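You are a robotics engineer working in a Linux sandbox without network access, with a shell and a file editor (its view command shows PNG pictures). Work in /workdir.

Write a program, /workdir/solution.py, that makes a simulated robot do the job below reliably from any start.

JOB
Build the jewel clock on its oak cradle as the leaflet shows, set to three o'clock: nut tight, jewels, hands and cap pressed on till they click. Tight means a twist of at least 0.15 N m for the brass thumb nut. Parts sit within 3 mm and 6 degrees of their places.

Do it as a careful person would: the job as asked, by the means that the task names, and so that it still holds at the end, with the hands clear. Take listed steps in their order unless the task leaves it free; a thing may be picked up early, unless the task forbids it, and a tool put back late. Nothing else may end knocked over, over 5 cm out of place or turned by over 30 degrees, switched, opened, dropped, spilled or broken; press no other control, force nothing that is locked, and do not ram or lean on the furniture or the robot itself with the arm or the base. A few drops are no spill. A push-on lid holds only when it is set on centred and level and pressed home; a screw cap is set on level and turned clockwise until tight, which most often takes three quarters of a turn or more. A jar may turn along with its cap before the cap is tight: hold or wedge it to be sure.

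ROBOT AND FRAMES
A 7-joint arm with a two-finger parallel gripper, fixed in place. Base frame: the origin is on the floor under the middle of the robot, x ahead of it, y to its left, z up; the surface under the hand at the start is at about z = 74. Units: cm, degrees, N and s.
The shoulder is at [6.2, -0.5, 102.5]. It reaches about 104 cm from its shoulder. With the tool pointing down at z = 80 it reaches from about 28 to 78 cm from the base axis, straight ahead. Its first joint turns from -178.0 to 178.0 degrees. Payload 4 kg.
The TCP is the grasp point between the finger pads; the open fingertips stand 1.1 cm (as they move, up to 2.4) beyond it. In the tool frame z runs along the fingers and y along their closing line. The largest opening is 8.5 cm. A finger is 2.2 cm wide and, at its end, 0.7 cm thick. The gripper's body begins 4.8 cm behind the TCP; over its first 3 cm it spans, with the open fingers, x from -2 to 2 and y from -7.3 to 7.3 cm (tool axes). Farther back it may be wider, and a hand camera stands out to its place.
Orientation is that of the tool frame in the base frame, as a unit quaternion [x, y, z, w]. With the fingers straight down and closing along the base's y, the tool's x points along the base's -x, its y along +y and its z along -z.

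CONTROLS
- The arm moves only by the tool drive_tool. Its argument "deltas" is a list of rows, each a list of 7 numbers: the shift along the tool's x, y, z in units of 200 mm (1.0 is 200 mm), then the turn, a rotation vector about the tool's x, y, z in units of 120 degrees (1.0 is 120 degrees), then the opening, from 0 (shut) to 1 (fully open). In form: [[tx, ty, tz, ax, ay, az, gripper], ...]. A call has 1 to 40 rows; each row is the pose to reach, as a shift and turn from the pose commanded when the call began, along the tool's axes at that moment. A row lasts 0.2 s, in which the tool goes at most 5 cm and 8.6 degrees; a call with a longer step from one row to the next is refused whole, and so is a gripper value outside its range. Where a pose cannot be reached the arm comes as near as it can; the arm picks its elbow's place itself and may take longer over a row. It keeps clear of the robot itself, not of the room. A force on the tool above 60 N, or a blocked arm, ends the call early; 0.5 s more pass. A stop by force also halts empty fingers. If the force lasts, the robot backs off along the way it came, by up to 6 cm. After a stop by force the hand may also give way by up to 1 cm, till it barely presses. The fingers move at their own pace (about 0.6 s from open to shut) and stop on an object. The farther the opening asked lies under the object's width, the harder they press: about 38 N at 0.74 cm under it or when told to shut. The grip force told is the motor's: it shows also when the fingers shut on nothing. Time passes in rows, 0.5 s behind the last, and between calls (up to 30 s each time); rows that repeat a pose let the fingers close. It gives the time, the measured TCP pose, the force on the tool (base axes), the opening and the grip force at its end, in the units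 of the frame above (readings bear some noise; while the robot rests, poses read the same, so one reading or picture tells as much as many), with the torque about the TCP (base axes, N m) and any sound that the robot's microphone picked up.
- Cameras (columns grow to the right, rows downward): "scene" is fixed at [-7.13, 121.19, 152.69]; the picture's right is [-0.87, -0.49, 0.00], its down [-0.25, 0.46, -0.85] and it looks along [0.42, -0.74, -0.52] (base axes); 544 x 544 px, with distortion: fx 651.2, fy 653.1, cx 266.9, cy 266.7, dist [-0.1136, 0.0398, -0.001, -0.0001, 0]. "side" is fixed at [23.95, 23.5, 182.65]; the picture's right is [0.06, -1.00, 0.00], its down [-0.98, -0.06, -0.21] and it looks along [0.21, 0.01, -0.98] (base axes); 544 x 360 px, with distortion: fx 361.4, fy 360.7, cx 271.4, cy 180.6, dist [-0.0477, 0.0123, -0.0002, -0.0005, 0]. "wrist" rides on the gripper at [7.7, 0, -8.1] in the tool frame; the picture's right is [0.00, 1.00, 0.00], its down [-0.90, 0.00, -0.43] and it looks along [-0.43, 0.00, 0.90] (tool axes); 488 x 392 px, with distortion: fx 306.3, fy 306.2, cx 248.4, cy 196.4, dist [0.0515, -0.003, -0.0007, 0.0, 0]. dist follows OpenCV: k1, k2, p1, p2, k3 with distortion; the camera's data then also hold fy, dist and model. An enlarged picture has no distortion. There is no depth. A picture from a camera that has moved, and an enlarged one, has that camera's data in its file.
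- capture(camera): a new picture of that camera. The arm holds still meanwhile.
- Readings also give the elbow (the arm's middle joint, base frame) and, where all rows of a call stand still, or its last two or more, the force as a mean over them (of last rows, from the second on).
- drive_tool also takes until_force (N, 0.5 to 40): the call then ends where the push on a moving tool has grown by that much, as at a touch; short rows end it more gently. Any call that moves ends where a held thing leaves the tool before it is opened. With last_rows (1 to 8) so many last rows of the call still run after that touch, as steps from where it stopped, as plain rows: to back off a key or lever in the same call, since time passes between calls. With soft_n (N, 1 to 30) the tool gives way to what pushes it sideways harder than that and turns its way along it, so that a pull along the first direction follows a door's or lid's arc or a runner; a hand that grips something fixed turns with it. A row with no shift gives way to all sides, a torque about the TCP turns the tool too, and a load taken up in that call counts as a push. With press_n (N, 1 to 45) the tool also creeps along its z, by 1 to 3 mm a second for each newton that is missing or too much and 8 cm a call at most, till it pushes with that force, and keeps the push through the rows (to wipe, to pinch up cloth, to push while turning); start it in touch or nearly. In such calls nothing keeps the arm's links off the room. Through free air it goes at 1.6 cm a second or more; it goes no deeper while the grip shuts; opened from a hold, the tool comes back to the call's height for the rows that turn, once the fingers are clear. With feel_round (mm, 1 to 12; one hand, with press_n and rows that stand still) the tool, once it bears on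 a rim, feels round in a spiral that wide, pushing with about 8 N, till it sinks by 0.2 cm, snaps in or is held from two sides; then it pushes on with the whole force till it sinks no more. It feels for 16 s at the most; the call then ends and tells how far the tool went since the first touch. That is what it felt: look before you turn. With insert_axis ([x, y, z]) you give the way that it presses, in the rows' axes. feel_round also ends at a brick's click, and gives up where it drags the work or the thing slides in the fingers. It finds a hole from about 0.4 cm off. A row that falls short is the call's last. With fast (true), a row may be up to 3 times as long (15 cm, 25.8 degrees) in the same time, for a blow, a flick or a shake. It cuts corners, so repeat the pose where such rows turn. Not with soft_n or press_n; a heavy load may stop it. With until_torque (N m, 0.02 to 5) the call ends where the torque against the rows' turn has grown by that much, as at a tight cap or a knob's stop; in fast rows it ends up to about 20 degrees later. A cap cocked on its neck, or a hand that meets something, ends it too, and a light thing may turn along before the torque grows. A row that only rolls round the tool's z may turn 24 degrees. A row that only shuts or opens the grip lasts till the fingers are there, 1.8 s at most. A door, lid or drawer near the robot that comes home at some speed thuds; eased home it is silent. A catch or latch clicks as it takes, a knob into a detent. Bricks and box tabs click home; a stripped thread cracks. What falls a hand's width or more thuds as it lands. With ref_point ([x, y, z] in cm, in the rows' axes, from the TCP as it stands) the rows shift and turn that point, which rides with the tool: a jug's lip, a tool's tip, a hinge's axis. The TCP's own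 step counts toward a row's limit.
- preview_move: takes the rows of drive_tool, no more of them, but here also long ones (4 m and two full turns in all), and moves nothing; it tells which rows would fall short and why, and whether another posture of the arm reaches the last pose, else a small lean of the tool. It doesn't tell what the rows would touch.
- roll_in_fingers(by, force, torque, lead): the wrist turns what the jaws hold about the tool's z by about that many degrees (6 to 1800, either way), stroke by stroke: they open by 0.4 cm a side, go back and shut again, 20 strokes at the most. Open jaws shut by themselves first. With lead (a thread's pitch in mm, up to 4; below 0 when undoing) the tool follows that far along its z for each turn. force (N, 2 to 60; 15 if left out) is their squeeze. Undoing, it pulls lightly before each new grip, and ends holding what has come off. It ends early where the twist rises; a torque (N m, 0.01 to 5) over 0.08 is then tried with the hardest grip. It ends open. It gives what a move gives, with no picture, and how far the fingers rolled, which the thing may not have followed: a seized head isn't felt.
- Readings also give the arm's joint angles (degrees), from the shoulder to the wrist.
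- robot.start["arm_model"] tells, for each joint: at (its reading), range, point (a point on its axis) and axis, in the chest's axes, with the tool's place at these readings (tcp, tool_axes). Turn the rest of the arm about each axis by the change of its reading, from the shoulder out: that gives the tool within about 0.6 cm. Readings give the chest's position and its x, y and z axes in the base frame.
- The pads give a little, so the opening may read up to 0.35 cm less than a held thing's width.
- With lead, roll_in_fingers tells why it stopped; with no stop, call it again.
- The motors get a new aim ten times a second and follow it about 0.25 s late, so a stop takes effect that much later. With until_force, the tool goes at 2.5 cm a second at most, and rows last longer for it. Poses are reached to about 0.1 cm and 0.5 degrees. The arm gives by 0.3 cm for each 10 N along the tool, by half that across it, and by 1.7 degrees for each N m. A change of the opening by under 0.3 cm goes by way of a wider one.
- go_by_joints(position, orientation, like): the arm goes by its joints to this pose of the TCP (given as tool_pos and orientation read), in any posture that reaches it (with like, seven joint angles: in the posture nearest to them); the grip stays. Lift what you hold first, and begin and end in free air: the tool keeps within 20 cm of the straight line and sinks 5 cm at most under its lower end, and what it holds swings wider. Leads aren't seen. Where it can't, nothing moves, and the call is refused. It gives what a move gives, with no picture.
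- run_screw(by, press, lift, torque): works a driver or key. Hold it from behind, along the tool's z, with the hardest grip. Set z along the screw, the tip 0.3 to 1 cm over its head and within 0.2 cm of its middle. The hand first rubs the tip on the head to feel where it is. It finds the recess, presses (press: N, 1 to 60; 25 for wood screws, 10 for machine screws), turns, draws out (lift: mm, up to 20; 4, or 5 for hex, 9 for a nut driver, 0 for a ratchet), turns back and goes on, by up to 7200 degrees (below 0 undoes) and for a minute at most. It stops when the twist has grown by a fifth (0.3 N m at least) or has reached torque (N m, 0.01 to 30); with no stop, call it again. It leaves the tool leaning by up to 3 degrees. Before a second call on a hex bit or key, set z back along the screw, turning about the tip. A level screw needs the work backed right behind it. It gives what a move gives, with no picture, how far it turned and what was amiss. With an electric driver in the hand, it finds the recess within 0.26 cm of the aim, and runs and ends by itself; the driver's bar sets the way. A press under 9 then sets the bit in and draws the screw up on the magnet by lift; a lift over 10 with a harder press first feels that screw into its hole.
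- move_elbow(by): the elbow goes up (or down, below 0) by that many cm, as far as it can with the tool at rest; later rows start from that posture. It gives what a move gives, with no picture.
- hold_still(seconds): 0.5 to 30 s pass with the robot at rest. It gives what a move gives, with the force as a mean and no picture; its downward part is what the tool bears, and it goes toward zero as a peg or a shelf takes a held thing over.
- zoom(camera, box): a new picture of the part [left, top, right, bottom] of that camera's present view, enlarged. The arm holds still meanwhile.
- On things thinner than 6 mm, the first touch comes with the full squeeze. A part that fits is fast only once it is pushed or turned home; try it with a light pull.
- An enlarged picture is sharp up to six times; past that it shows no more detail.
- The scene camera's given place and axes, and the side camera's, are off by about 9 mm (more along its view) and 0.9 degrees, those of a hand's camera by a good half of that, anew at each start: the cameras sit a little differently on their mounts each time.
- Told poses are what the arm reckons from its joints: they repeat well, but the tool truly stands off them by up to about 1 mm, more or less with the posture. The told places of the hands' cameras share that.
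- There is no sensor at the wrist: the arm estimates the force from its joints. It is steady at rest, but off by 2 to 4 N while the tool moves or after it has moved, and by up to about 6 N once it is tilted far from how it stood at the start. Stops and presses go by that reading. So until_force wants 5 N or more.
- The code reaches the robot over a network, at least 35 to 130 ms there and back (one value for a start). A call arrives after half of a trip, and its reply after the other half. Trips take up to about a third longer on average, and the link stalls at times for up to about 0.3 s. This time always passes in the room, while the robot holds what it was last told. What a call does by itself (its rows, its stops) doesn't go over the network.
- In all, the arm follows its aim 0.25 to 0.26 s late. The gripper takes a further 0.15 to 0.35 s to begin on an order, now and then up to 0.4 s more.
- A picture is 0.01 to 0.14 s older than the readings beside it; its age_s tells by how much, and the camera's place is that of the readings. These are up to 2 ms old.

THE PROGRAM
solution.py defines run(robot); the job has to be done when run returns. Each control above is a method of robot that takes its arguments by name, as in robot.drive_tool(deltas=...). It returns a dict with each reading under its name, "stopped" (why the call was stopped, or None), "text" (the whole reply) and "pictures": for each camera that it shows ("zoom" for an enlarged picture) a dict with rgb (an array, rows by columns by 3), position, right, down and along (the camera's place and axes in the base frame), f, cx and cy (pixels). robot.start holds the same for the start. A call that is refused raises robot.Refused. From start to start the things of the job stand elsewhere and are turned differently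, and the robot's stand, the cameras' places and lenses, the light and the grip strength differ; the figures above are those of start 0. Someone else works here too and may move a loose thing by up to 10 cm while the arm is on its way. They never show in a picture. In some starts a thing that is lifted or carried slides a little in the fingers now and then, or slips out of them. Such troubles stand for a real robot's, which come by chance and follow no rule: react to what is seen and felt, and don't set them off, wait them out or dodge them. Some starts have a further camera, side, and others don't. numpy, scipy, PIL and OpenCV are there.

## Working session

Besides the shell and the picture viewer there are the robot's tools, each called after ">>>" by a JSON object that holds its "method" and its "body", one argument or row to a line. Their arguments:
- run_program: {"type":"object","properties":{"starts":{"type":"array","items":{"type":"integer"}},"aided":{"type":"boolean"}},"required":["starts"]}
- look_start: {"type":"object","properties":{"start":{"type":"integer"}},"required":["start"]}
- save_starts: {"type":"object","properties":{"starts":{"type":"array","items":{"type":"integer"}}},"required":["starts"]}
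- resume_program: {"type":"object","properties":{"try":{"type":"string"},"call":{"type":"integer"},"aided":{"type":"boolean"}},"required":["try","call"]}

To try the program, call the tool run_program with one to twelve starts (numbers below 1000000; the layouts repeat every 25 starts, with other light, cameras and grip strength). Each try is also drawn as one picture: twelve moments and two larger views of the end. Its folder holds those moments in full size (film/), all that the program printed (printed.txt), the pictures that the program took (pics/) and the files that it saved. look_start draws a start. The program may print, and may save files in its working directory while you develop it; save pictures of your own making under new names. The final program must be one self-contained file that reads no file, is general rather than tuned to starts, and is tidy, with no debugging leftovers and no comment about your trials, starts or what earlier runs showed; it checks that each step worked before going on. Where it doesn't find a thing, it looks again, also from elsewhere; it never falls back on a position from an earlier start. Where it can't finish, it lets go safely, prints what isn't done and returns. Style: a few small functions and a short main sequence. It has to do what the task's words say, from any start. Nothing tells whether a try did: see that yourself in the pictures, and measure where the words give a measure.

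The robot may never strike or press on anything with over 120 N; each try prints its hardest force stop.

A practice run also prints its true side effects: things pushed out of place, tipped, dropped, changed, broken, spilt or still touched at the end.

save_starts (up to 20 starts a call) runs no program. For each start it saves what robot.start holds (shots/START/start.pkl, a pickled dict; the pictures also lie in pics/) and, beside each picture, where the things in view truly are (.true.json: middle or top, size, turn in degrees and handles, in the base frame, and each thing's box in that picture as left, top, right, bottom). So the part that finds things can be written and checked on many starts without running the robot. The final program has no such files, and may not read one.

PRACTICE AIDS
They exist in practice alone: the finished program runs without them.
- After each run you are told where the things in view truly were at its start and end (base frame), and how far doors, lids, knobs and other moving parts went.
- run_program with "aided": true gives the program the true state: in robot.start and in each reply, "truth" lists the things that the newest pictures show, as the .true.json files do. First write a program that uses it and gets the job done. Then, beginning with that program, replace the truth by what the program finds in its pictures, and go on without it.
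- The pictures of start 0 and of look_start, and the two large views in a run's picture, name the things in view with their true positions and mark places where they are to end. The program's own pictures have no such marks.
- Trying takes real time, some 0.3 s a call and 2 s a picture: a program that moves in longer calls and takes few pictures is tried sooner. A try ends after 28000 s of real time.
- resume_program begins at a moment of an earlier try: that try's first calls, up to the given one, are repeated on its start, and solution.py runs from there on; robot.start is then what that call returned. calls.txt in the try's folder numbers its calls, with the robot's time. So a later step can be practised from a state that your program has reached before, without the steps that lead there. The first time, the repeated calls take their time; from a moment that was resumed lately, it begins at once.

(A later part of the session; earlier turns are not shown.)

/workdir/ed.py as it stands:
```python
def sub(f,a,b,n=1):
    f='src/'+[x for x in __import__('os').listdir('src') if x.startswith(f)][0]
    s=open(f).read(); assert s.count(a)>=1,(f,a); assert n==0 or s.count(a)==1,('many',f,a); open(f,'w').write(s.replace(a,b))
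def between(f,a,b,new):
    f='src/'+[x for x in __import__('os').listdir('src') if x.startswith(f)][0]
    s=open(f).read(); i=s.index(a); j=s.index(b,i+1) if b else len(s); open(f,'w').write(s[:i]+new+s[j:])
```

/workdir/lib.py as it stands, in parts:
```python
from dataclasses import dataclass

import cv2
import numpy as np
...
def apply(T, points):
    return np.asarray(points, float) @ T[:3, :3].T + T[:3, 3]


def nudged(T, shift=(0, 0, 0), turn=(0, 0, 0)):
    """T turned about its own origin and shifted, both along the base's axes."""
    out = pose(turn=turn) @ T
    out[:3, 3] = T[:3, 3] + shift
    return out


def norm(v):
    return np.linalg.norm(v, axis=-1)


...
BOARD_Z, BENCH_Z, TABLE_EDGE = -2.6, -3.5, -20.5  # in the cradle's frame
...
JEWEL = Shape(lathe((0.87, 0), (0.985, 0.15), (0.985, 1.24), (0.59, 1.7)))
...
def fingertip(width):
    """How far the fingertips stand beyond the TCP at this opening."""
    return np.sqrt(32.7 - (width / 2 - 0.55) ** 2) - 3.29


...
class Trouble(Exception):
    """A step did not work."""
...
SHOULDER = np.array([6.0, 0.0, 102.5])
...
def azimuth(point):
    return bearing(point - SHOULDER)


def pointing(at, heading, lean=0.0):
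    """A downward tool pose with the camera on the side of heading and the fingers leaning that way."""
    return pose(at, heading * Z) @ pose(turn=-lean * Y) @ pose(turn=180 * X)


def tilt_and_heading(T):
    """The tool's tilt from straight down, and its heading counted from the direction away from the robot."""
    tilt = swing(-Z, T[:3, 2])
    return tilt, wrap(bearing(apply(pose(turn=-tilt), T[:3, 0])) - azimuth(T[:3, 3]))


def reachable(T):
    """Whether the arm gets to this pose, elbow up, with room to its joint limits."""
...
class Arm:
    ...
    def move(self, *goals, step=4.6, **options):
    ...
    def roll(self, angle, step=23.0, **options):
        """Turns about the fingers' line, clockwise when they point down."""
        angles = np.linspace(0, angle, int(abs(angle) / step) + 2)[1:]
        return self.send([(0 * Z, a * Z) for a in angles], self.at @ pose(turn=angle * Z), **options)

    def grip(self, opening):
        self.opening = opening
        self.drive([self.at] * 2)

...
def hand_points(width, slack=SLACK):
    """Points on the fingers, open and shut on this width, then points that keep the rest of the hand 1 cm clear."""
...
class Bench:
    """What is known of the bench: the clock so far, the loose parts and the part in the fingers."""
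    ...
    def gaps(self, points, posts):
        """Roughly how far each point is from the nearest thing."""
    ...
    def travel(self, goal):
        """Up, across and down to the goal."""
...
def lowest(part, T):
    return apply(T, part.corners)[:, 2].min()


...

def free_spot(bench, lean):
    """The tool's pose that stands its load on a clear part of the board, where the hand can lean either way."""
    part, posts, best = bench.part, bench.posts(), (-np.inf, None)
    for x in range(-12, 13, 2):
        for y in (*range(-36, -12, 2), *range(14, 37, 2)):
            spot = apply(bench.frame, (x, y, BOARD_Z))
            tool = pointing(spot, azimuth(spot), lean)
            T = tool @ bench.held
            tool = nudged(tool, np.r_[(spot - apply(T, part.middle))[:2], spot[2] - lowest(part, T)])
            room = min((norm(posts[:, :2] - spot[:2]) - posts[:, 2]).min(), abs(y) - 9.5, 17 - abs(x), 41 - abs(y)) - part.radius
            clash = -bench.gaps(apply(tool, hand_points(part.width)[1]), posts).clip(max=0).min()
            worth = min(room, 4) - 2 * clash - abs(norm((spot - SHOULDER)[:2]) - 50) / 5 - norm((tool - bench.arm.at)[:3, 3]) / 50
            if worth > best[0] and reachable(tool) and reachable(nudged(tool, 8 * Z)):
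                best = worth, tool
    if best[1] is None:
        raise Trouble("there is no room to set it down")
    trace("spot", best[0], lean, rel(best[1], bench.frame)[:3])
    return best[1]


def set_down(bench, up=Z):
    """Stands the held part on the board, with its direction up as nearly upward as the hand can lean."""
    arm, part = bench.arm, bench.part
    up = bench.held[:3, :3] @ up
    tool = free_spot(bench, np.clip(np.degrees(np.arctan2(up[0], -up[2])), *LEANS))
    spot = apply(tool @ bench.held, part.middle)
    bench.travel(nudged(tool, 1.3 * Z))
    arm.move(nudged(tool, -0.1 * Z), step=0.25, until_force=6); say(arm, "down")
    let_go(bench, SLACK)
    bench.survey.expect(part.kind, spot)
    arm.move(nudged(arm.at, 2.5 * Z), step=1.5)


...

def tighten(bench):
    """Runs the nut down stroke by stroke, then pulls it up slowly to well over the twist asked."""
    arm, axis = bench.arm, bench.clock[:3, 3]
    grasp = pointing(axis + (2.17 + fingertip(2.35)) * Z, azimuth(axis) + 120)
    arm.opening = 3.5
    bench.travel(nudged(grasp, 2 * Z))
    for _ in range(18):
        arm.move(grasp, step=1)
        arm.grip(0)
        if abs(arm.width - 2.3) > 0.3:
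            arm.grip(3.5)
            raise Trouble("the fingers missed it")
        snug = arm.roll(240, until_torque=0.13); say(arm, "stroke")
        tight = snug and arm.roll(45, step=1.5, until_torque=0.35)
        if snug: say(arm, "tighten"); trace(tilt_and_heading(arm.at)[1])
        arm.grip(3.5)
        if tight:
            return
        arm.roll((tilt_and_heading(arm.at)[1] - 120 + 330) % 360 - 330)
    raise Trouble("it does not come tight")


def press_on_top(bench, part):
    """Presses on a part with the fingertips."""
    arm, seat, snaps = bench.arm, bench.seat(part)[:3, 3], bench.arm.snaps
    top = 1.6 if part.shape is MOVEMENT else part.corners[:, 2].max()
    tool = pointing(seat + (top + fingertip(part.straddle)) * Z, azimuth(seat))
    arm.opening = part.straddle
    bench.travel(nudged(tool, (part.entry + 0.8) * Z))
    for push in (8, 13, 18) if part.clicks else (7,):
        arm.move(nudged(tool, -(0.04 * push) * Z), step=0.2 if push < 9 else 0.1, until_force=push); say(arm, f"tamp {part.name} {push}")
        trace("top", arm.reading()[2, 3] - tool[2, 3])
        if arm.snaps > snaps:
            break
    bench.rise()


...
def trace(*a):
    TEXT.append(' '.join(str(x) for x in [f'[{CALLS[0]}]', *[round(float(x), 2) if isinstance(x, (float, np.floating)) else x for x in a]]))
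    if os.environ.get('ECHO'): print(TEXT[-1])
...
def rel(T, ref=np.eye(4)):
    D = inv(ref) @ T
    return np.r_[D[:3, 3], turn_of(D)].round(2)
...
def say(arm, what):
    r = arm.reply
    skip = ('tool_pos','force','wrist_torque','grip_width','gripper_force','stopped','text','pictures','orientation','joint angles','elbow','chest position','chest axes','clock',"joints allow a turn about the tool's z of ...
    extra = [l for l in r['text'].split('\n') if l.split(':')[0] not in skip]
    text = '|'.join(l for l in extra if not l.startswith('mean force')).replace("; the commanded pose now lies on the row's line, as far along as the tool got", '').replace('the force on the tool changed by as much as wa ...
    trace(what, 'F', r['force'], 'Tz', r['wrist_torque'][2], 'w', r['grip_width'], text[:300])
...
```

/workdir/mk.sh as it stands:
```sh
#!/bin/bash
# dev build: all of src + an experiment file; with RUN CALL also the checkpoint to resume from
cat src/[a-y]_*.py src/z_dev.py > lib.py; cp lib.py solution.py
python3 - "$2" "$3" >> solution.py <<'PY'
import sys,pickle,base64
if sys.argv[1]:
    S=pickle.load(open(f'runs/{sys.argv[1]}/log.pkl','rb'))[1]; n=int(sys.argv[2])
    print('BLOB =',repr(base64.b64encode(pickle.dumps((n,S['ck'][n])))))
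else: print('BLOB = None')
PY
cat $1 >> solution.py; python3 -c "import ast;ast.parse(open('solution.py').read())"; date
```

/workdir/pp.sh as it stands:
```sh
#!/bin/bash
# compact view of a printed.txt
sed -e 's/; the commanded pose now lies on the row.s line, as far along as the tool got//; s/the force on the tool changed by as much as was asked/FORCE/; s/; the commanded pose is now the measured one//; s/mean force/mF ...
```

```bash
cd /workdir; cat > e2.py <<'EOF'
from ed import *
between('j','def tighten','def press_on_top','''def tighten(bench):
    """Runs the nut down stroke by stroke, till it has twice stood a slow pull well over the twist asked."""
    arm, axis = bench.arm, bench.clock[:3, 3]
    grasp = pointing(axis + (2.17 + fingertip(2.35)) * Z, azimuth(axis) + 120)
    arm.opening, snug, pulls = 3.5, False, 0
    bench.travel(nudged(grasp, 2 * Z))
    for _ in range(28):
        arm.move(grasp, step=1)
        arm.grip(0)
        if abs(arm.width - 2.3) > 0.3:
            arm.grip(3.5)
            raise Trouble("the fingers missed it")
        if snug:  # a weak grip slips round the nut sooner than a strong one
            snug = arm.roll(58, step=1.5, until_torque=np.clip(0.12 + 0.004 * arm.reply["gripper_force"], 0.19, 0.3).item()); say(arm, "pull")
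            pulls += snug
        else:
            snug = arm.roll(240, until_torque=0.13); say(arm, "stroke")
        arm.grip(3.5)
        if pulls == 2:
            return
        arm.roll((tilt_and_heading(arm.at)[1] - 120 + 330) % 360 - 330)
    raise Trouble("it does not come tight")


''')
between('i','def free_spot','def set_down','''def free_spot(bench, lean):
    """The tool's pose that stands its load on a clear part of the board, where the hand can lean either way."""
    part, posts, rest, best = bench.part, bench.posts(), hand_points(bench.part.width)[1], (-np.inf, None)
    for x, y, heading in product(range(-12, 13, 2), (*range(-36, -12, 2), *range(14, 37, 2)), (0, -40, 40, -80, 80)):
        spot = apply(bench.frame, (x, y, BOARD_Z))
        room = min((norm(posts[:, :2] - spot[:2]) - posts[:, 2]).min(), abs(y) - 9.5, 17 - abs(x), 41 - abs(y)) - part.radius
        worth = min(room, 4) - abs(norm((spot - SHOULDER)[:2]) - 50) / 5 - norm(spot - bench.arm.at[:3, 3]) / 50 - abs(heading) / 40
        if worth > best[0]:
            tool = pointing(spot, azimuth(spot) + heading, lean)
            T = tool @ bench.held
            tool = nudged(tool, np.r_[(spot - apply(T, part.middle))[:2], spot[2] - lowest(part, T)])
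            worth += 2 * bench.gaps(apply(tool, rest), posts).clip(max=0).min()
            if worth > best[0] and reachable(tool) and reachable(nudged(tool, 8 * Z)):
                best = worth, tool
    if best[1] is None:
        raise Trouble("there is no room to set it down")
    trace("spot", best[0], lean, rel(best[1], bench.frame)[:3], tilt_and_heading(best[1])[1])
    return best[1]


''')
sub('a','from dataclasses import dataclass\n','from dataclasses import dataclass\nfrom itertools import product\n')
EOF
python3 e2.py; ./mk.sh x0.py; for r in 020_start6 020_start8 020_start9; do ./pp.sh $r '^$' 130 | sed -E 's/np.float64//g' | grep -B3 -A9 "TROUBLE" | grep -v -E "colour|mark|gap"; echo; done
```

```text
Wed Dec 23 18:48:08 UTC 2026
[139] hold 0.63 0.4 [(358.5879506008623), 0] -0.0 -60.11
[141] above 0.66 [-0.06 0.02 0 0 0 0] [0 -0.01 -0.01 -0.06 -0.08 -0.05]
[144] grip 2.4 22.9
[146] TROUBLE nut it slipped out of the fingers
[153] try 1.02 [-14.33 21. -1.9]
[157] recognise nut True 0.72 [-14.69 20.75 -2.48 4.57 -0.93 3.16]
[157] hold 0.63 0.03 [(416.81485721917113), 0] -0.0 3.87
[159] above 0.67 [-0.03 0 0 0 0. 0] [-0.03 -0.02 0 0.05 -0.15 -0.05]
[162] grip 2.4 22.7
[166] in hand 0.69 [0.03 -0.05 -0.15 -2.33 2.36 0] 2.4
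[168] in F [-0.5, -0.1, 1.6] Tz 0.04 w 2.4 stopped in row 18: FORCE

[277] hold 1.34 0.16 [(381.51434214304254), 0] -0.0 24.41
[279] above 0.77 [0. 0 0 0 0 0] [-0.01 0.01 0.01 -0.04 0.01 0.18]
[282] grip 2.0 35.2
[284] TROUBLE blue jewel at 4 it slipped out of the fingers
[294] clock 0.75 [-0.02 0.04 0 0 0 -0.18]
[298] seated blue jewel at 4 0.4 [-0.01 0 -0.1 0.04 0.08 -1.21]
[298] try 0.95 [0. -12.5 -1.9]
[302] recognise blue jewel at 4 True 0.79 [-0.25 -12.5 -2.63 0.01 0.31 0.41]
[302] hold 1.44 0.24 [(312.4502732719093), 0] -0.0 -36.25
[304] above 0.73 [0.01 0 0 0 0. 0] [-0.01 0 -0.02 -0.05 0.14 -0.02]
[307] grip 1.96 34.8
[311] in hand 0.69 [-0.03 -0.01 0.11 0.04 -0.12 0] 1.96

[355] hold 1.34 0.04 [(330.1143450537844), 0] -0.0 -5.38
[357] above 0.65 [-0.01 -0.01 0 0. 0 0.] [-0.03 0.02 0.03 0.06 -0.01 0.07]
[360] grip 1.95 44.6
[362] TROUBLE yellow jewel at 8 it slipped out of the fingers
[369] try 0.81 [3.33 -33.83 -1.9]
[373] recognise yellow jewel at 8 True 0.81 [3.05 -33.78 -2.55 0.26 0.26 1.58]
[373] hold 1.34 0.04 [(343.13460670672316), 0] -0.0 6.62
[375] above 0.7 [0.01 -0.02 0 0. 0 0.] [-0.02 0.01 0.04 -0.02 -0.06 -0.02]
[378] grip 2.0 44.5
[382] in hand 0.66 [-0.12 0.04 0.01 -0.15 -0.19 0] 2.0
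[384] in F [1.2, -0.4, -0.3] Tz -0.03 w 2.0 heard: snap|stopped in row 7: FORCE
--
[391] hold 1.34 0.02 [(333.1243719694682), 0] -0.0 2.58
[393] above 0.71 [-0.02 -0.02 0 0. 0 0] [0.01 0.01 0 -0.05 -0.1 0.03]
[396] grip 2.0 44.8
[398] TROUBLE green jewel at 9 it slipped out of the fingers
[409] clock 0.69 [0.04 0.04 0 0 0. -0.31]
[413] seated green jewel at 9 0.43 [0.12 0.02 -0.64 -0.12 0.22 0.4]
[413] try 1.0 [-7.83 -21.17 -1.9]
[417] recognise green jewel at 9 True 0.8 [-7.93 -21.09 -2.56 0.3 0.2 -1.29]
[417] hold 1.34 0.01 [(346.2560933769002), 0] -0.0 -1.67
[419] above 0.7 [-0.04 -0.01 0 0. 0 0.] [0. 0.02 0.01 -0.1 -0.09 -0.1]
[422] grip 2.0 45.0
[424] TROUBLE green jewel at 9 it slipped out of the fingers
[435] clock 0.7 [-0.01 0.02 0 0. 0 -0.34]
[439] seated green jewel at 9 0.44 [0.12 0.03 -0.64 -0.04 0.39 0.44]
[439] try 1.01 [-5.83 -13.17 -1.9]
[443] recognise green jewel at 9 True 0.8 [-5.97 -13.14 -2.59 0.09 0.09 4.35]
[443] hold 1.34 0.03 [(355.5539764357218), 0] -0.0 4.67
[445] above 0.71 [-0.01 -0.04 0 0 0 0.] [0.02 0 -0.02 0.03 -0.14 0.08]
[448] grip 2.0 45.4
[452] in hand 0.66 [-0.02 0.04 -0.02 -0.03 -0.09 0] 2.0
```

```bash
cd /workdir && cat > x8.py <<'EOF'

# stress test: every part is let fall once somewhere on its way
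DROPPED = set()
RNG = np.random.default_rng(int(time.time()))
P_JEWEL = 0.5
_travel = Bench.travel
def _dropping(self, goal):
    arm = self.arm
    if self.part and self.part.name not in DROPPED:
        DROPPED.add(self.part.name)
        if self.part.shape is not JEWEL or RNG.random() < P_JEWEL:
            def cut(*goals, **k):
                if len(goals) < 4:
                    return Arm.move(arm, *goals, **k)
                del arm.move
                n = max(2, round(len(goals) * RNG.uniform(0.3, 1.1)))
                arm.move(*goals[:n], **k)
                trace("DROP", self.part.name, rel(arm.at @ self.held, self.clock)[:3])
                arm.grip(arm.width + 1.0); arm.grip(0)
                raise Trouble("dropped for the test")
            arm.move = cut
    _travel(self, goal)
Bench.travel = _dropping
_print = print
def print(*a):
    if "for the test" not in str(a[0]): _print(*a)
EOF
./mk.sh x8.py
```

```text
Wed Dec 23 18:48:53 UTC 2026
```

>>> {"method": "run_program", "body": {
  "starts": [12,0,3,5]
}}

```text
start 12: the program ran to its end; ended at 4492 s after 3060 calls; force stops 0; side effects: none; picture: runs/022_start12/film.png
truly, at the start (base frame, cm): black clock movement middle [30.7, 40.4, 78.5], turned -125.0 degrees; red rubber ring middle [20.5, 54.4, 76.1], turned -45.0 degrees; cream clock face middle [34.9, 68.7, 75.7], turned -51.0 degrees; silver washer middle [16.3, 58.7, 76.1], turned -45.0 degrees; brass thumb nut middle [24.2, 56.1, 75.3], turned 69.0 degrees; red jewel middle [73.2, 17.7, 75.7], turned 50.0 degrees; orange jewel middle [60.1, 20.1, 75.7], turned -62.0 degrees; yellow jewel middle [68.1, 50.0, 74.8], turned 87.0 degrees; green jewel middle [62.7, 23.8, 75.7], turned -29.0 degrees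; blue jewel middle [80.5, 29.3, 75.7], turned 146.0 degrees; purple jewel middle [28.2, 47.9, 75.7], turned 77.0 degrees; red jewel middle [35.6, 34.6, 75.7], turned -20.0 degrees; orange jewel middle [59.1, 13.7, 75.7], turned 80.0 degrees; yellow jewel middle [69.9, 25.1, 75.7], turned -90.0 degrees; green jewel middle [56.3, 23.2, 75.7], turned -66.0 degrees; blue jewel middle [67.3, 41.9, 75.7], turned -66.0 degrees
truly, at the end (base frame, cm): black clock movement middle [46.1, 45.3, 80.2], turned -45.0 degrees; red rubber ring middle [20.5, 54.4, 76.1], turned -45.0 degrees; cream clock face middle [34.9, 68.7, 75.7], turned -51.0 degrees; silver washer middle [16.3, 58.7, 76.1], turned -45.0 degrees; brass thumb nut middle [24.2, 56.1, 75.3], turned 69.0 degrees; red jewel middle [73.2, 17.7, 75.7], turned 50.0 degrees; orange jewel middle [60.1, 20.1, 75.7], turned -62.0 degrees; yellow jewel middle [68.1, 50.0, 74.8], turned 87.0 degrees; green jewel middle [62.7, 23.8, 75.7], turned -29.0 degrees; blue jewel middle [80.5, 29.3, 75.7], turned 146.0 degrees; purple jewel middle [28.2, 47.9, 75.7], turned 77.0 degrees; red jewel middle [35.6, 34.6, 75.7], turned -20.0 degrees; orange jewel middle [59.1, 13.7, 75.7], turned 80.0 degrees; yellow jewel middle [69.9, 25.1, 75.7], turned -90.0 degrees; green jewel middle [56.3, 23.2, 75.7], turned -66.0 degrees; blue jewel middle [67.3, 41.9, 75.7], turned -66.0 degrees
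movement: it is nowhere to be seen
movement: it is nowhere to be seen
movement: it is nowhere to be seen
movement: it is nowhere to be seen
movement: it is nowhere to be seen
movement: it is nowhere to be seen
movement: it is nowhere to be seen
movement: it is nowhere to be seen
movement: it is nowhere to be seen
movement: it is nowhere to be seen
movement: it is nowhere to be seen
movement: it is nowhere to be seen
movement: it is nowhere to be seen
movement: it is nowhere to be seen
movement: it is nowhere to be seen
Stopped: the movement could not be fitted
Not done: movement, rubber ring, face, washer, nut, red jewel at 12, orange jewel at 1, yellow jewel at 2, green jewel at 3, blue jewel at 4, purple jewel at 5, red jewel at 6, orange jewel at 7, yellow jewel at 8, green jewel at 9, blue jewel at 10, purple jewel at 11, hour hand, minute hand, cap

start 0: the program ran to its end; ended at 1613 s after 1085 calls; force stops 0; side effects: none; picture: runs/022_start0/film.png
truly, at the start (base frame, cm): black clock movement middle [47.7, 58.7, 78.5], turned -95.0 degrees; red rubber ring middle [43.0, 44.0, 76.1], turned -90.0 degrees; cream clock face middle [62.9, 42.0, 75.7], turned 9.0 degrees; silver washer middle [43.0, 50.0, 76.1], turned -90.0 degrees; brass thumb nut middle [37.1, 55.9, 74.4], turned -55.0 degrees; red jewel middle [63.4, -15.9, 75.7], turned -130.0 degrees; orange jewel middle [47.7, -8.4, 75.7], turned -103.0 degrees; yellow jewel middle [37.0, 27.2, 74.8], turned -175.0 degrees; green jewel middle [69.9, -13.3, 75.7], turned -29.0 degrees; blue jewel middle [59.5, -15.9, 75.7], turned 106.0 degrees; purple jewel middle [41.3, 28.2, 75.7], turned -153.0 degrees; red jewel middle [55.0, -17.2, 75.7], turned 173.0 degrees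; orange jewel middle [48.3, 0.4, 75.7], turned -13.0 degrees; yellow jewel middle [35.7, 16.4, 74.8], turned 34.0 degrees; green jewel middle [35.5, 22.2, 74.8], turned -125.0 degrees; blue jewel middle [35.8, -1.5, 74.8], turned 3.0 degrees
truly, at the end (base frame, cm): black clock movement middle [55.3, 19.5, 79.2], turned -90.0 degrees; red rubber ring middle [54.6, 19.5, 77.3], turned -113.0 degrees; cream clock face middle [55.4, 19.6, 78.3], turned -89.0 degrees; silver washer middle [54.5, 19.5, 79.3], turned -128.0 degrees; brass thumb nut middle [54.5, 19.5, 79.9], turned -109.0 degrees; red jewel middle [61.6, 19.6, 78.9], turned -104.0 degrees; orange jewel middle [48.3, 23.0, 78.9], turned -59.0 degrees; yellow jewel middle [50.9, 25.7, 78.9], turned -149.0 degrees; green jewel middle [54.6, 12.4, 78.9], turned 7.0 degrees; blue jewel middle [51.0, 13.4, 78.9], turned 135.0 degrees; purple jewel middle [41.3, 28.2, 75.7], turned -153.0 degrees; red jewel middle [47.4, 19.5, 78.9], turned -90.0 degrees; orange jewel middle [60.7, 16.1, 78.9], turned 31.0 degrees; yellow jewel middle [58.1, 13.4, 78.9], turned 16.0 degrees; green jewel middle [46.6, 37.9, 75.9], turned -47.0 degrees; blue jewel middle [35.8, -1.5, 74.8], turned 3.0 degrees
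stopped in row 3: the arm was blocked (upper arm on something outside); the commanded pose is now the measured one)
blue jewel at 4: the robot refused a call (row 1 steps farther than a row can; nothing moved)
blue jewel at 4: the arm was stopped (stopped in row 8: the arm was blocked (upper arm on something outside); the commanded pose is now the measured one)
orange jewel at 7: the arm was stopped (stopped in row 16: the arm was blocked (upper arm on something outside); the commanded pose is now the measured one)
orange jewel at 7: the arm was stopped (stopped in row 4: the arm was blocked; the commanded pose is now the measured one)
orange jewel at 7: the arm was stopped (stopped in row 3: the arm was blocked; the commanded pose is now the measured one)
orange jewel at 7: the arm was stopped (stopped in row 2: the arm was blocked; the commanded pose is now the measured one)
orange jewel at 7: the fingers missed it
green jewel at 9: the robot refused a call (row 1 steps farther than a row can; nothing moved)
green jewel at 9: the robot refused a call (row 1 steps farther than a row can; nothing moved)
green jewel at 9: the robot refused a call (row 1 steps farther than a row can; nothing moved)
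green jewel at 9: the robot refused a call (row 1 steps farther than a row can; nothing moved)
green jewel at 9: the robot refused a call (row 1 steps farther than a row can; nothing moved)
green jewel at 9: the robot refused a call (row 1 steps farther than a row can; nothing moved)
green jewel at 9: the robot refused a call (row 1 steps farther than a row can; nothing moved)
green jewel at 9: the robot refused a call (row 1 steps farther than a row can; nothing moved)
green jewel at 9: the robot refused a call (row 1 steps farther than a row can; nothing moved)
green jewel at 9: the robot refused a call (row 1 steps farther than a row can; nothing moved)
green jewel at 9: the robot refused a call (row 1 steps farther than a row can; nothing moved)
green jewel at 9: the robot refused a call (row 1 steps farther than a row can; nothing moved)
green jewel at 9: the robot refused a call (row 1 steps farther than a row can; nothing moved)
green jewel at 9: the robot refused a call (row 1 steps farther than a row can; nothing moved)
green jewel at 9: the robot refused a call (row 1 steps farther than a row can; nothing moved)
Stopped: the green jewel at 9 could not be fitted
Not done: green jewel at 9, blue jewel at 10, purple jewel at 11, hour hand, minute hand, cap

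start 3: the program ran to its end; ended at 690 s after 404 calls; force stops 0; side effects: none; picture: runs/022_start3/film.png
truly, at the start (base frame, cm): black clock movement middle [47.3, 40.3, 78.5], turned -117.0 degrees; red rubber ring middle [48.0, 49.0, 76.1], turned -90.0 degrees; cream clock face middle [64.4, 53.0, 75.7], turned -90.0 degrees; silver washer middle [48.0, 55.0, 76.1], turned -90.0 degrees; brass thumb nut middle [51.6, 52.5, 75.3], turned 154.0 degrees; red jewel middle [68.9, 10.2, 75.7], turned -120.0 degrees; orange jewel middle [72.8, 0.0, 75.7], turned -174.0 degrees; yellow jewel middle [42.3, -8.0, 74.8], turned 27.0 degrees; green jewel middle [72.8, 4.5, 75.7], turned -172.0 degrees; blue jewel middle [53.5, -4.3, 75.7], turned 47.0 degrees; purple jewel middle [63.6, 9.9, 75.7], turned 156.0 degrees; red jewel middle [40.8, 29.6, 74.8], turned 67.0 degrees; orange jewel middle [40.6, 12.1, 74.8], turned 136.0 degrees; yellow jewel middle [52.8, 2.4, 75.7], turned 114.0 degrees; green jewel middle [68.8, 4.2, 75.7], turned -172.0 degrees; blue jewel middle [63.4, 1.0, 75.7], turned -71.0 degrees
truly, at the end (base frame, cm): black clock movement middle [60.4, 24.5, 79.1], turned -90.0 degrees; red rubber ring middle [55.3, -11.4, 76.0], turned -103.0 degrees; cream clock face middle [64.4, 53.0, 75.7], turned -90.0 degrees; silver washer middle [48.0, 55.0, 76.1], turned -90.0 degrees; brass thumb nut middle [51.6, 52.5, 75.3], turned 154.0 degrees; red jewel middle [68.9, 10.2, 75.7], turned -120.0 degrees; orange jewel middle [72.8, 0.0, 75.7], turned -174.0 degrees; yellow jewel middle [42.3, -8.0, 74.8], turned 27.0 degrees; green jewel middle [72.8, 4.5, 75.7], turned -172.0 degrees; blue jewel middle [53.5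, -4.3, 75.7], turned 47.0 degrees; purple jewel middle [63.6, 9.9, 75.7], turned 156.0 degrees; red jewel middle [40.8, 29.6, 74.8], turned 67.0 degrees; orange jewel middle [40.6, 12.1, 74.8], turned 136.0 degrees; yellow jewel middle [52.8, 2.4, 75.7], turned 114.0 degrees; green jewel middle [68.8, 4.2, 75.7], turned -172.0 degrees; blue jewel middle [63.4, 1.0, 75.7], turned -71.0 degrees
Stopped: the rubber ring could not be fitted
Not done: rubber ring, face, washer, nut, red jewel at 12, orange jewel at 1, yellow jewel at 2, green jewel at 3, blue jewel at 4, purple jewel at 5, red jewel at 6, orange jewel at 7, yellow jewel at 8, green jewel at 9, blue jewel at 10, purple jewel at 11, hour hand, minute hand, cap

start 5: the program ran to its end; ended at 720 s after 438 calls; force stops 0; side effects: none; picture: runs/022_start5/film.png
truly, at the start (base frame, cm): black clock movement middle [24.3, 53.3, 78.5], turned -45.0 degrees; red rubber ring middle [17.0, 58.0, 76.1], turned -45.0 degrees; cream clock face middle [25.0, 74.4, 75.7], turned 40.0 degrees; silver washer middle [12.7, 62.2, 76.1], turned -45.0 degrees; brass thumb nut middle [40.1, 66.7, 75.3], turned -83.0 degrees; red jewel middle [57.1, 31.0, 75.7], turned 20.0 degrees; orange jewel middle [34.0, 36.0, 75.7], turned -102.0 degrees; yellow jewel middle [75.3, 38.3, 75.7], turned 94.0 degrees; green jewel middle [53.4, 13.3, 75.0], turned -43.0 degrees; blue jewel middle [68.0, 26.2, 75.7], turned 61.0 degrees; purple jewel middle [50.2, 16.3, 74.8], turned 23.0 degrees; red jewel middle [67.5, 45.3, 75.7], turned 109.0 degrees; orange jewel middle [62.1, 9.0, 75.0], turned -131.0 degrees; yellow jewel middle [42.2, 24.3, 74.8], turned 53.0 degrees; green jewel middle [63.0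, 13.2, 75.7], turned -69.0 degrees; blue jewel middle [50.9, 25.7, 75.7], turned -12.0 degrees
truly, at the end (base frame, cm): black clock movement middle [43.0, 49.4, 79.1], turned -45.0 degrees; red rubber ring middle [34.8, 51.4, 77.7], turned -44.0 degrees; cream clock face middle [25.0, 74.4, 75.7], turned 40.0 degrees; silver washer middle [12.7, 62.2, 76.1], turned -45.0 degrees; brass thumb nut middle [40.1, 66.7, 75.3], turned -83.0 degrees; red jewel middle [57.1, 31.0, 75.7], turned 20.0 degrees; orange jewel middle [34.0, 36.0, 75.7], turned -102.0 degrees; yellow jewel middle [75.3, 38.3, 75.7], turned 94.0 degrees; green jewel middle [53.4, 13.3, 75.0], turned -43.0 degrees; blue jewel middle [68.0, 26.2, 75.7], turned 61.0 degrees; purple jewel middle [50.2, 16.3, 74.8], turned 23.0 degrees; red jewel middle [67.5, 45.3, 75.7], turned 109.0 degrees; orange jewel middle [62.1, 9.0, 75.0], turned -131.0 degrees; yellow jewel middle [42.2, 24.3, 74.8], turned 53.0 degrees; green jewel middle [63.0, 13.2, 75.7], turned -69.0 degrees; blue jewel middle [50.9, 25.7, 75.7], turned -12.0 degrees
rubber ring: the fingers cannot get at it
rubber ring: the fingers cannot get at it
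rubber ring: the fingers cannot get at it
rubber ring: the fingers cannot get at it
rubber ring: the fingers cannot get at it
rubber ring: the fingers cannot get at it
rubber ring: the fingers cannot get at it
rubber ring: the fingers cannot get at it
rubber ring: the fingers cannot get at it
rubber ring: the fingers cannot get at it
rubber ring: the fingers cannot get at it
rubber ring: the fingers cannot get at it
rubber ring: the fingers cannot get at it
rubber ring: the fingers cannot get at it
rubber ring: the fingers cannot get at it
Stopped: the rubber ring could not be fitted
Not done: rubber ring, face, washer, nut, red jewel at 12, orange jewel at 1, yellow jewel at 2, green jewel at 3, blue jewel at 4, purple jewel at 5, red jewel at 6, orange jewel at 7, yellow jewel at 8, green jewel at 9, blue jewel at 10, purple jewel at 11, hour hand, minute hand, cap
```

```bash
cd /workdir; q(){ ./pp.sh $1 '^$' ${2:-140} | sed -E 's/np.float64//g' | grep -v -E "colour|mark|gap|hub"; }; q 022_start12 | sed -n '3,24p'; echo; q 022_start3 | awk '/DROP rubber/{f=1} f' | head -32; echo; q 022_start5 | awk '/DROP rubber/{f=1} f' | head -14
```

```text
[37] == next movement 53.3 J3 3.5
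[37] try 0.97 [-15.33 7.83 -1.9]
[41] recognise movement True 0.83 [-14.39 8.19 -2.55 0.16 0.18 -80.04]
[41] hold 0.1 0.61 [(395.0200368443878), 0] -0.0 -59.68
[43] above 0.69 [0.02 -0.03 0 0. 0 0.05] [0.02 0 0 -0.04 0.04 -0.05]
[46] grip 0.77 23.6
[48] DROP movement [0 -0.01 3.19]
[50] TROUBLE movement dropped for the test
[60] clock 0.78 [0.02 0.1 0 0.01 0 -0.07]
[64] seated movement 0.41 [-0.15 -0.02 0.2 -0.14 0.19 0.12]
[64] try 1.24 [0.33 -0.67 1.3]
[68] recognise movement True 0.44 [0.42 0 -0.45 3.57 -13.86 -1.34]
[73] recognise movement True 0.35 [0.43 0 -0.4 0.64 -1.19 -0.25]
[78] try 0.66 [0.67 -0.17 1.3]
[82] recognise movement True 0.46 [0.42 0.01 -0.46 2.79 -14.14 -0.71]
[87] recognise movement True 0.36 [0.43 0.02 -0.39 1.62 -1.62 -0.17]
[92] try 0.37 [1.83 -17.67 -1.9]
[96] recognise movement True 0.14 [-1.55 -18.5 -1.62 2.69 16.74 17.92]
[96] try 0.25 [-20.5 -14.67 -1.9]
[100] recognise movement True 0.27 [-19.11 -16.72 -0.65 -70.66 -68.81 71.68]
[118] try 0.21 [-9.67 2. -1.9]
[122] recognise movement True 0.15 [-11.83 1.62 -1.04 127.36 -0.58 -125.47]

[79] DROP rubber ring [-3.48 7.36 6.69]
[81] TROUBLE rubber ring dropped for the test
[91] clock 0.87 [-0.07 0.07 0 0. 0 -0.06]
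[95] seated rubber ring 0.17 [-0.07 -0.01 -0.04 -0.04 0.06 0.29]
[95] try 0.36 [-2.83 29.17 -1.9]
[99] recognise rubber ring True 0.48 [-3.22 28.44 -2.05 5.59 6.73 -0.92]
[104] recognise rubber ring True 0.4 [-3.17 28.54 -2.34 -2.27 1.54 -1.75]
[104] try 0.34 [11.5 29. -1.9]
[108] recognise rubber ring True 0.47 [10.99 28.4 -2.43 -6.63 23.36 45.65]
[113] recognise rubber ring True 0.39 [11. 28.66 -1.94 1.92 4.02 0.35]
[113] try 0.2 [-2.67 7.33 1.3]
[117] recognise rubber ring True 0.8 [-2.9 7.39 1.16 38.52 85.63 -48.39]
[122] recognise rubber ring True 0.79 [-2.68 7.07 1.14 -92.46 56.25 98.86]
[122] hold none
[122] hold 0.0 4.58 [(172.6748276298547), -90] -0.0 -87.36
[125] above 0.76 [0. 0.01 0 -0.08 0.01 0] [0.01 0.04 -0.02 -0.07 0.06 -0.1]
[128] grip 2.25 14.0
[129] spot 2.77 0.0 [-4. -36. 0.68] 0.0
[131] down F [-0.5, 1.5, 2.6] Tz -0.06 w 2.25 
[133] == turned rubber ring 218.9 J3 12.3
[133] try 3.14 [-4. -36. -1.9]
[137] recognise rubber ring True 0.74 [-3.94 -35.87 -1.49 -120.9 17.45 122.74]
[142] recognise rubber ring True 0.74 [-4.29 -35.79 -1.44 7.4 90.69 -13.25]
[142] hold none
[142] hold 0.0 4.0 [(3.810451828624764), 90] -0.0 -0.15
[144] above 0.63 [0. -0.01 0.03 0.03 0 0] [0.01 0.02 -0.01 0.04 0.03 -0.03]
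[147] grip 2.21 14.2
[148] spot 3.54 0.0 [-4. -36. 0.64] 0.0
[150] down F [1.3, 1.5, 0.7] Tz 0.05 w 2.21 
[152] == turned rubber ring 252.7 J3 13.9
[152] try 3.14 [-4. -36. -1.9]
[156] recognise rubber ring True 0.76 [-3.63 -36.09 -1.46 -118.23 9.22 117.71]

[78] DROP rubber ring [-3.48 7.35 6.7]
[80] TROUBLE rubber ring dropped for the test
[90] clock 0.88 [0.02 0.05 0 0. 0 -0.03]
[94] seated rubber ring 0.17 [-0.02 -0.01 -0.05 0.01 0.11 0.56]
[94] try 0.45 [6.5 36.83 -1.9]
[98] recognise rubber ring True 0.45 [6.3 36.55 -2.31 -14.46 18.18 69.19]
[103] recognise rubber ring True 0.39 [6.36 36.58 -1.91 0.38 -0.2 -4.3]
[103] try 0.41 [5.33 22.83 -1.9]
[107] recognise rubber ring True 0.48 [4.94 22.7 -1.97 5.41 22.06 -60.58]
[112] recognise rubber ring True 0.47 [5.32 25.4 -1.33 -80.42 61.56 78.82]
[112] hold none
[112] hold none
[112] TROUBLE rubber ring the fingers cannot get at it
[118] try 0.7 [5.17 22.83 -1.9]
```

```bash
cd /workdir && q(){ ./pp.sh $1 '^$' ${2:-140} | sed -E 's/np.float64//g' | grep -v -E "colour|mark|gap|hub"; }; q 022_start0 170 | grep -E "DROP|TROUBLE|== |hold|spot" | sed -E 's/the commanded pose.*//' | head -100 | cut -c1-130
```

```text
[35] == next movement 52.9 J3 8.3
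[39] hold 0.23 0.64 [(394.6587347646551), 5] 5.0 -25.22
[46] DROP movement [0 -0.01 3.21]
[48] TROUBLE movement dropped for the test
[67] == next rubber ring 100.4 J3 -5.8
[71] hold 0.2 0.03 [(404.90727817135263), 0] -0.0 -4.98
[78] DROP rubber ring [-0.01 -0.01 7.]
[80] TROUBLE rubber ring dropped for the test
[99] == next face 142.4 J3 -1.8
[103] hold 0.23 0.56 [(6.543009862729646), 0] -0.0 69.16
[110] DROP face [4.52 11.54 5.8]
[112] TROUBLE face dropped for the test
[122] hold 0.23 0.56 [(24.202272437039646), 0] -12.79 43.53
[140] == next washer 206.6 J3 3.1
[144] hold 0.2 0.04 [(419.9638154403338), 0] -0.0 6.46
[151] DROP washer [-0.01 -0.01 7.]
[153] TROUBLE washer dropped for the test
[172] == next nut 248.2 J3 11.1
[176] hold 0.63 0.41 [(351.78730245942165), 0] -0.0 -60.94
[183] DROP nut [-6.96 14.6 5.74]
[185] TROUBLE nut dropped for the test
[208] hold 0.63 0.04 [(410.6478650815463), 0] 0.0 5.73
[302] == next red jewel at 12 490.2 J3 12.3
[306] hold 1.34 0.0 [(340.7331075860016), 0] -0.0 0.42
[320] == next orange jewel at 1 514.6 J3 15.5
[324] hold 1.34 0.0 [(358.126528790693), 0] -0.0 -0.64
[338] == next yellow jewel at 2 537.7 J3 7.1
[342] hold 1.34 0.01 [(386.2100273544308), 0] -0.0 1.04
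[349] DROP yellow jewel at 2 [1.04 -5.79 5.81]
[351] TROUBLE yellow jewel at 2 dropped for the test
[374] hold none
[374] hold 1.83 2.1 [(6.423439283380375), 60] -30.0 -36.89
[380] spot 2.48 55.0 [0.75 -18.93 -0.07] -41.23
[384] == turned yellow jewel at 2 611.3 J3 57.0
[392] hold 1.34 0.0 [(356.8641252760907), 0] -0.0 0.34
[410] == next green jewel at 3 646.1 J3 -44.0
[426] TROUBLE green jewel at 3 the robot refused a call (row 1 steps farther than a row can; nothing moved)
[430] TROUBLE green jewel at 3 the arm was stopped (stopped in row 7: the arm was blocked)
[433] TROUBLE green jewel at 3 the arm was stopped (stopped in row 3: the arm was blocked)
[436] TROUBLE green jewel at 3 the arm was stopped (stopped in row 3: the arm was blocked (upper arm on something outside))
[439] TROUBLE green jewel at 3 the arm was stopped (stopped in row 2: the arm was blocked)
[442] TROUBLE green jewel at 3 the arm was stopped (stopped in row 2: the arm was blocked)
[445] TROUBLE green jewel at 3 the arm was stopped (stopped in row 3: the arm was blocked (upper arm on something outside))
[459] hold 1.34 0.02 [(343.89674434703846), 0] 0.0 -3.31
[470] DROP green jewel at 3 [-0.04 -7.08 2.87]
[472] TROUBLE green jewel at 3 dropped for the test
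[495] == review 763.4 J3 -44.2
[508] == next blue jewel at 4 781.6 J3 -42.3
[524] TROUBLE blue jewel at 4 the robot refused a call (row 1 steps farther than a row can; nothing moved)
[528] TROUBLE blue jewel at 4 the arm was stopped (stopped in row 8: the arm was blocked (upper arm on something outside))
[542] hold 1.34 0.01 [(343.5254593946352), 0] -0.0 1.49
[560] == next purple jewel at 5 855.8 J3 -44.6
[566] hold 1.34 0.05 [(361.8016912433614), 0] -0.0 -6.81
[581] == next red jewel at 6 882.9 J3 -32.7
[587] hold 1.34 0.03 [(351.83093385422177), 0] -0.0 4.26
[604] == next orange jewel at 7 914.0 J3 -102.1
[607] TROUBLE orange jewel at 7 the arm was stopped (stopped in row 16: the arm was blocked (upper arm on something outside))
[610] TROUBLE orange jewel at 7 the arm was stopped (stopped in row 4: the arm was blocked)
[613] TROUBLE orange jewel at 7 the arm was stopped (stopped in row 3: the arm was blocked)
[616] TROUBLE orange jewel at 7 the arm was stopped (stopped in row 2: the arm was blocked)
[630] hold 1.34 0.02 [(343.5467535919869), 0] -0.0 -3.69
[638] TROUBLE orange jewel at 7 the fingers missed it
[652] hold 1.34 0.03 [(357.17561413149986), 0] -0.0 5.14
[669] == next yellow jewel at 8 1001.7 J3 -50.3
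[677] hold 1.34 0.27 [(355.2847463886362), 0] -0.0 -41.23
[693] == next green jewel at 9 1033.5 J3 -41.5
[710] hold none
[710] hold 1.37 5.32 [(129.62100423695426), 145] -35.0 7.75
[718] spot 2.58 55.0 [-9.28 16.81 -0.09] 0.0
[725] == turned green jewel at 9 1088.0 J3 38.2
[741] TROUBLE green jewel at 9 the robot refused a call (row 1 steps farther than a row can; nothing moved)
[764] TROUBLE green jewel at 9 the robot refused a call (row 1 steps farther than a row can; nothing moved)
[787] TROUBLE green jewel at 9 the robot refused a call (row 1 steps farther than a row can; nothing moved)
[810] TROUBLE green jewel at 9 the robot refused a call (row 1 steps farther than a row can; nothing moved)
[833] TROUBLE green jewel at 9 the robot refused a call (row 1 steps farther than a row can; nothing moved)
[856] TROUBLE green jewel at 9 the robot refused a call (row 1 steps farther than a row can; nothing moved)
[879] TROUBLE green jewel at 9 the robot refused a call (row 1 steps farther than a row can; nothing moved)
[902] TROUBLE green jewel at 9 the robot refused a call (row 1 steps farther than a row can; nothing moved)
[925] TROUBLE green jewel at 9 the robot refused a call (row 1 steps farther than a row can; nothing moved)
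[949] TROUBLE green jewel at 9 the robot refused a call (row 1 steps farther than a row can; nothing moved)
[973] TROUBLE green jewel at 9 the robot refused a call (row 1 steps farther than a row can; nothing moved)
[996] TROUBLE green jewel at 9 the robot refused a call (row 1 steps farther than a row can; nothing moved)
[1019] TROUBLE green jewel at 9 the robot refused a call (row 1 steps farther than a row can; nothing moved)
[1042] TROUBLE green jewel at 9 the robot refused a call (row 1 steps farther than a row can; nothing moved)
[1065] TROUBLE green jewel at 9 the robot refused a call (row 1 steps farther than a row can; nothing moved)
```

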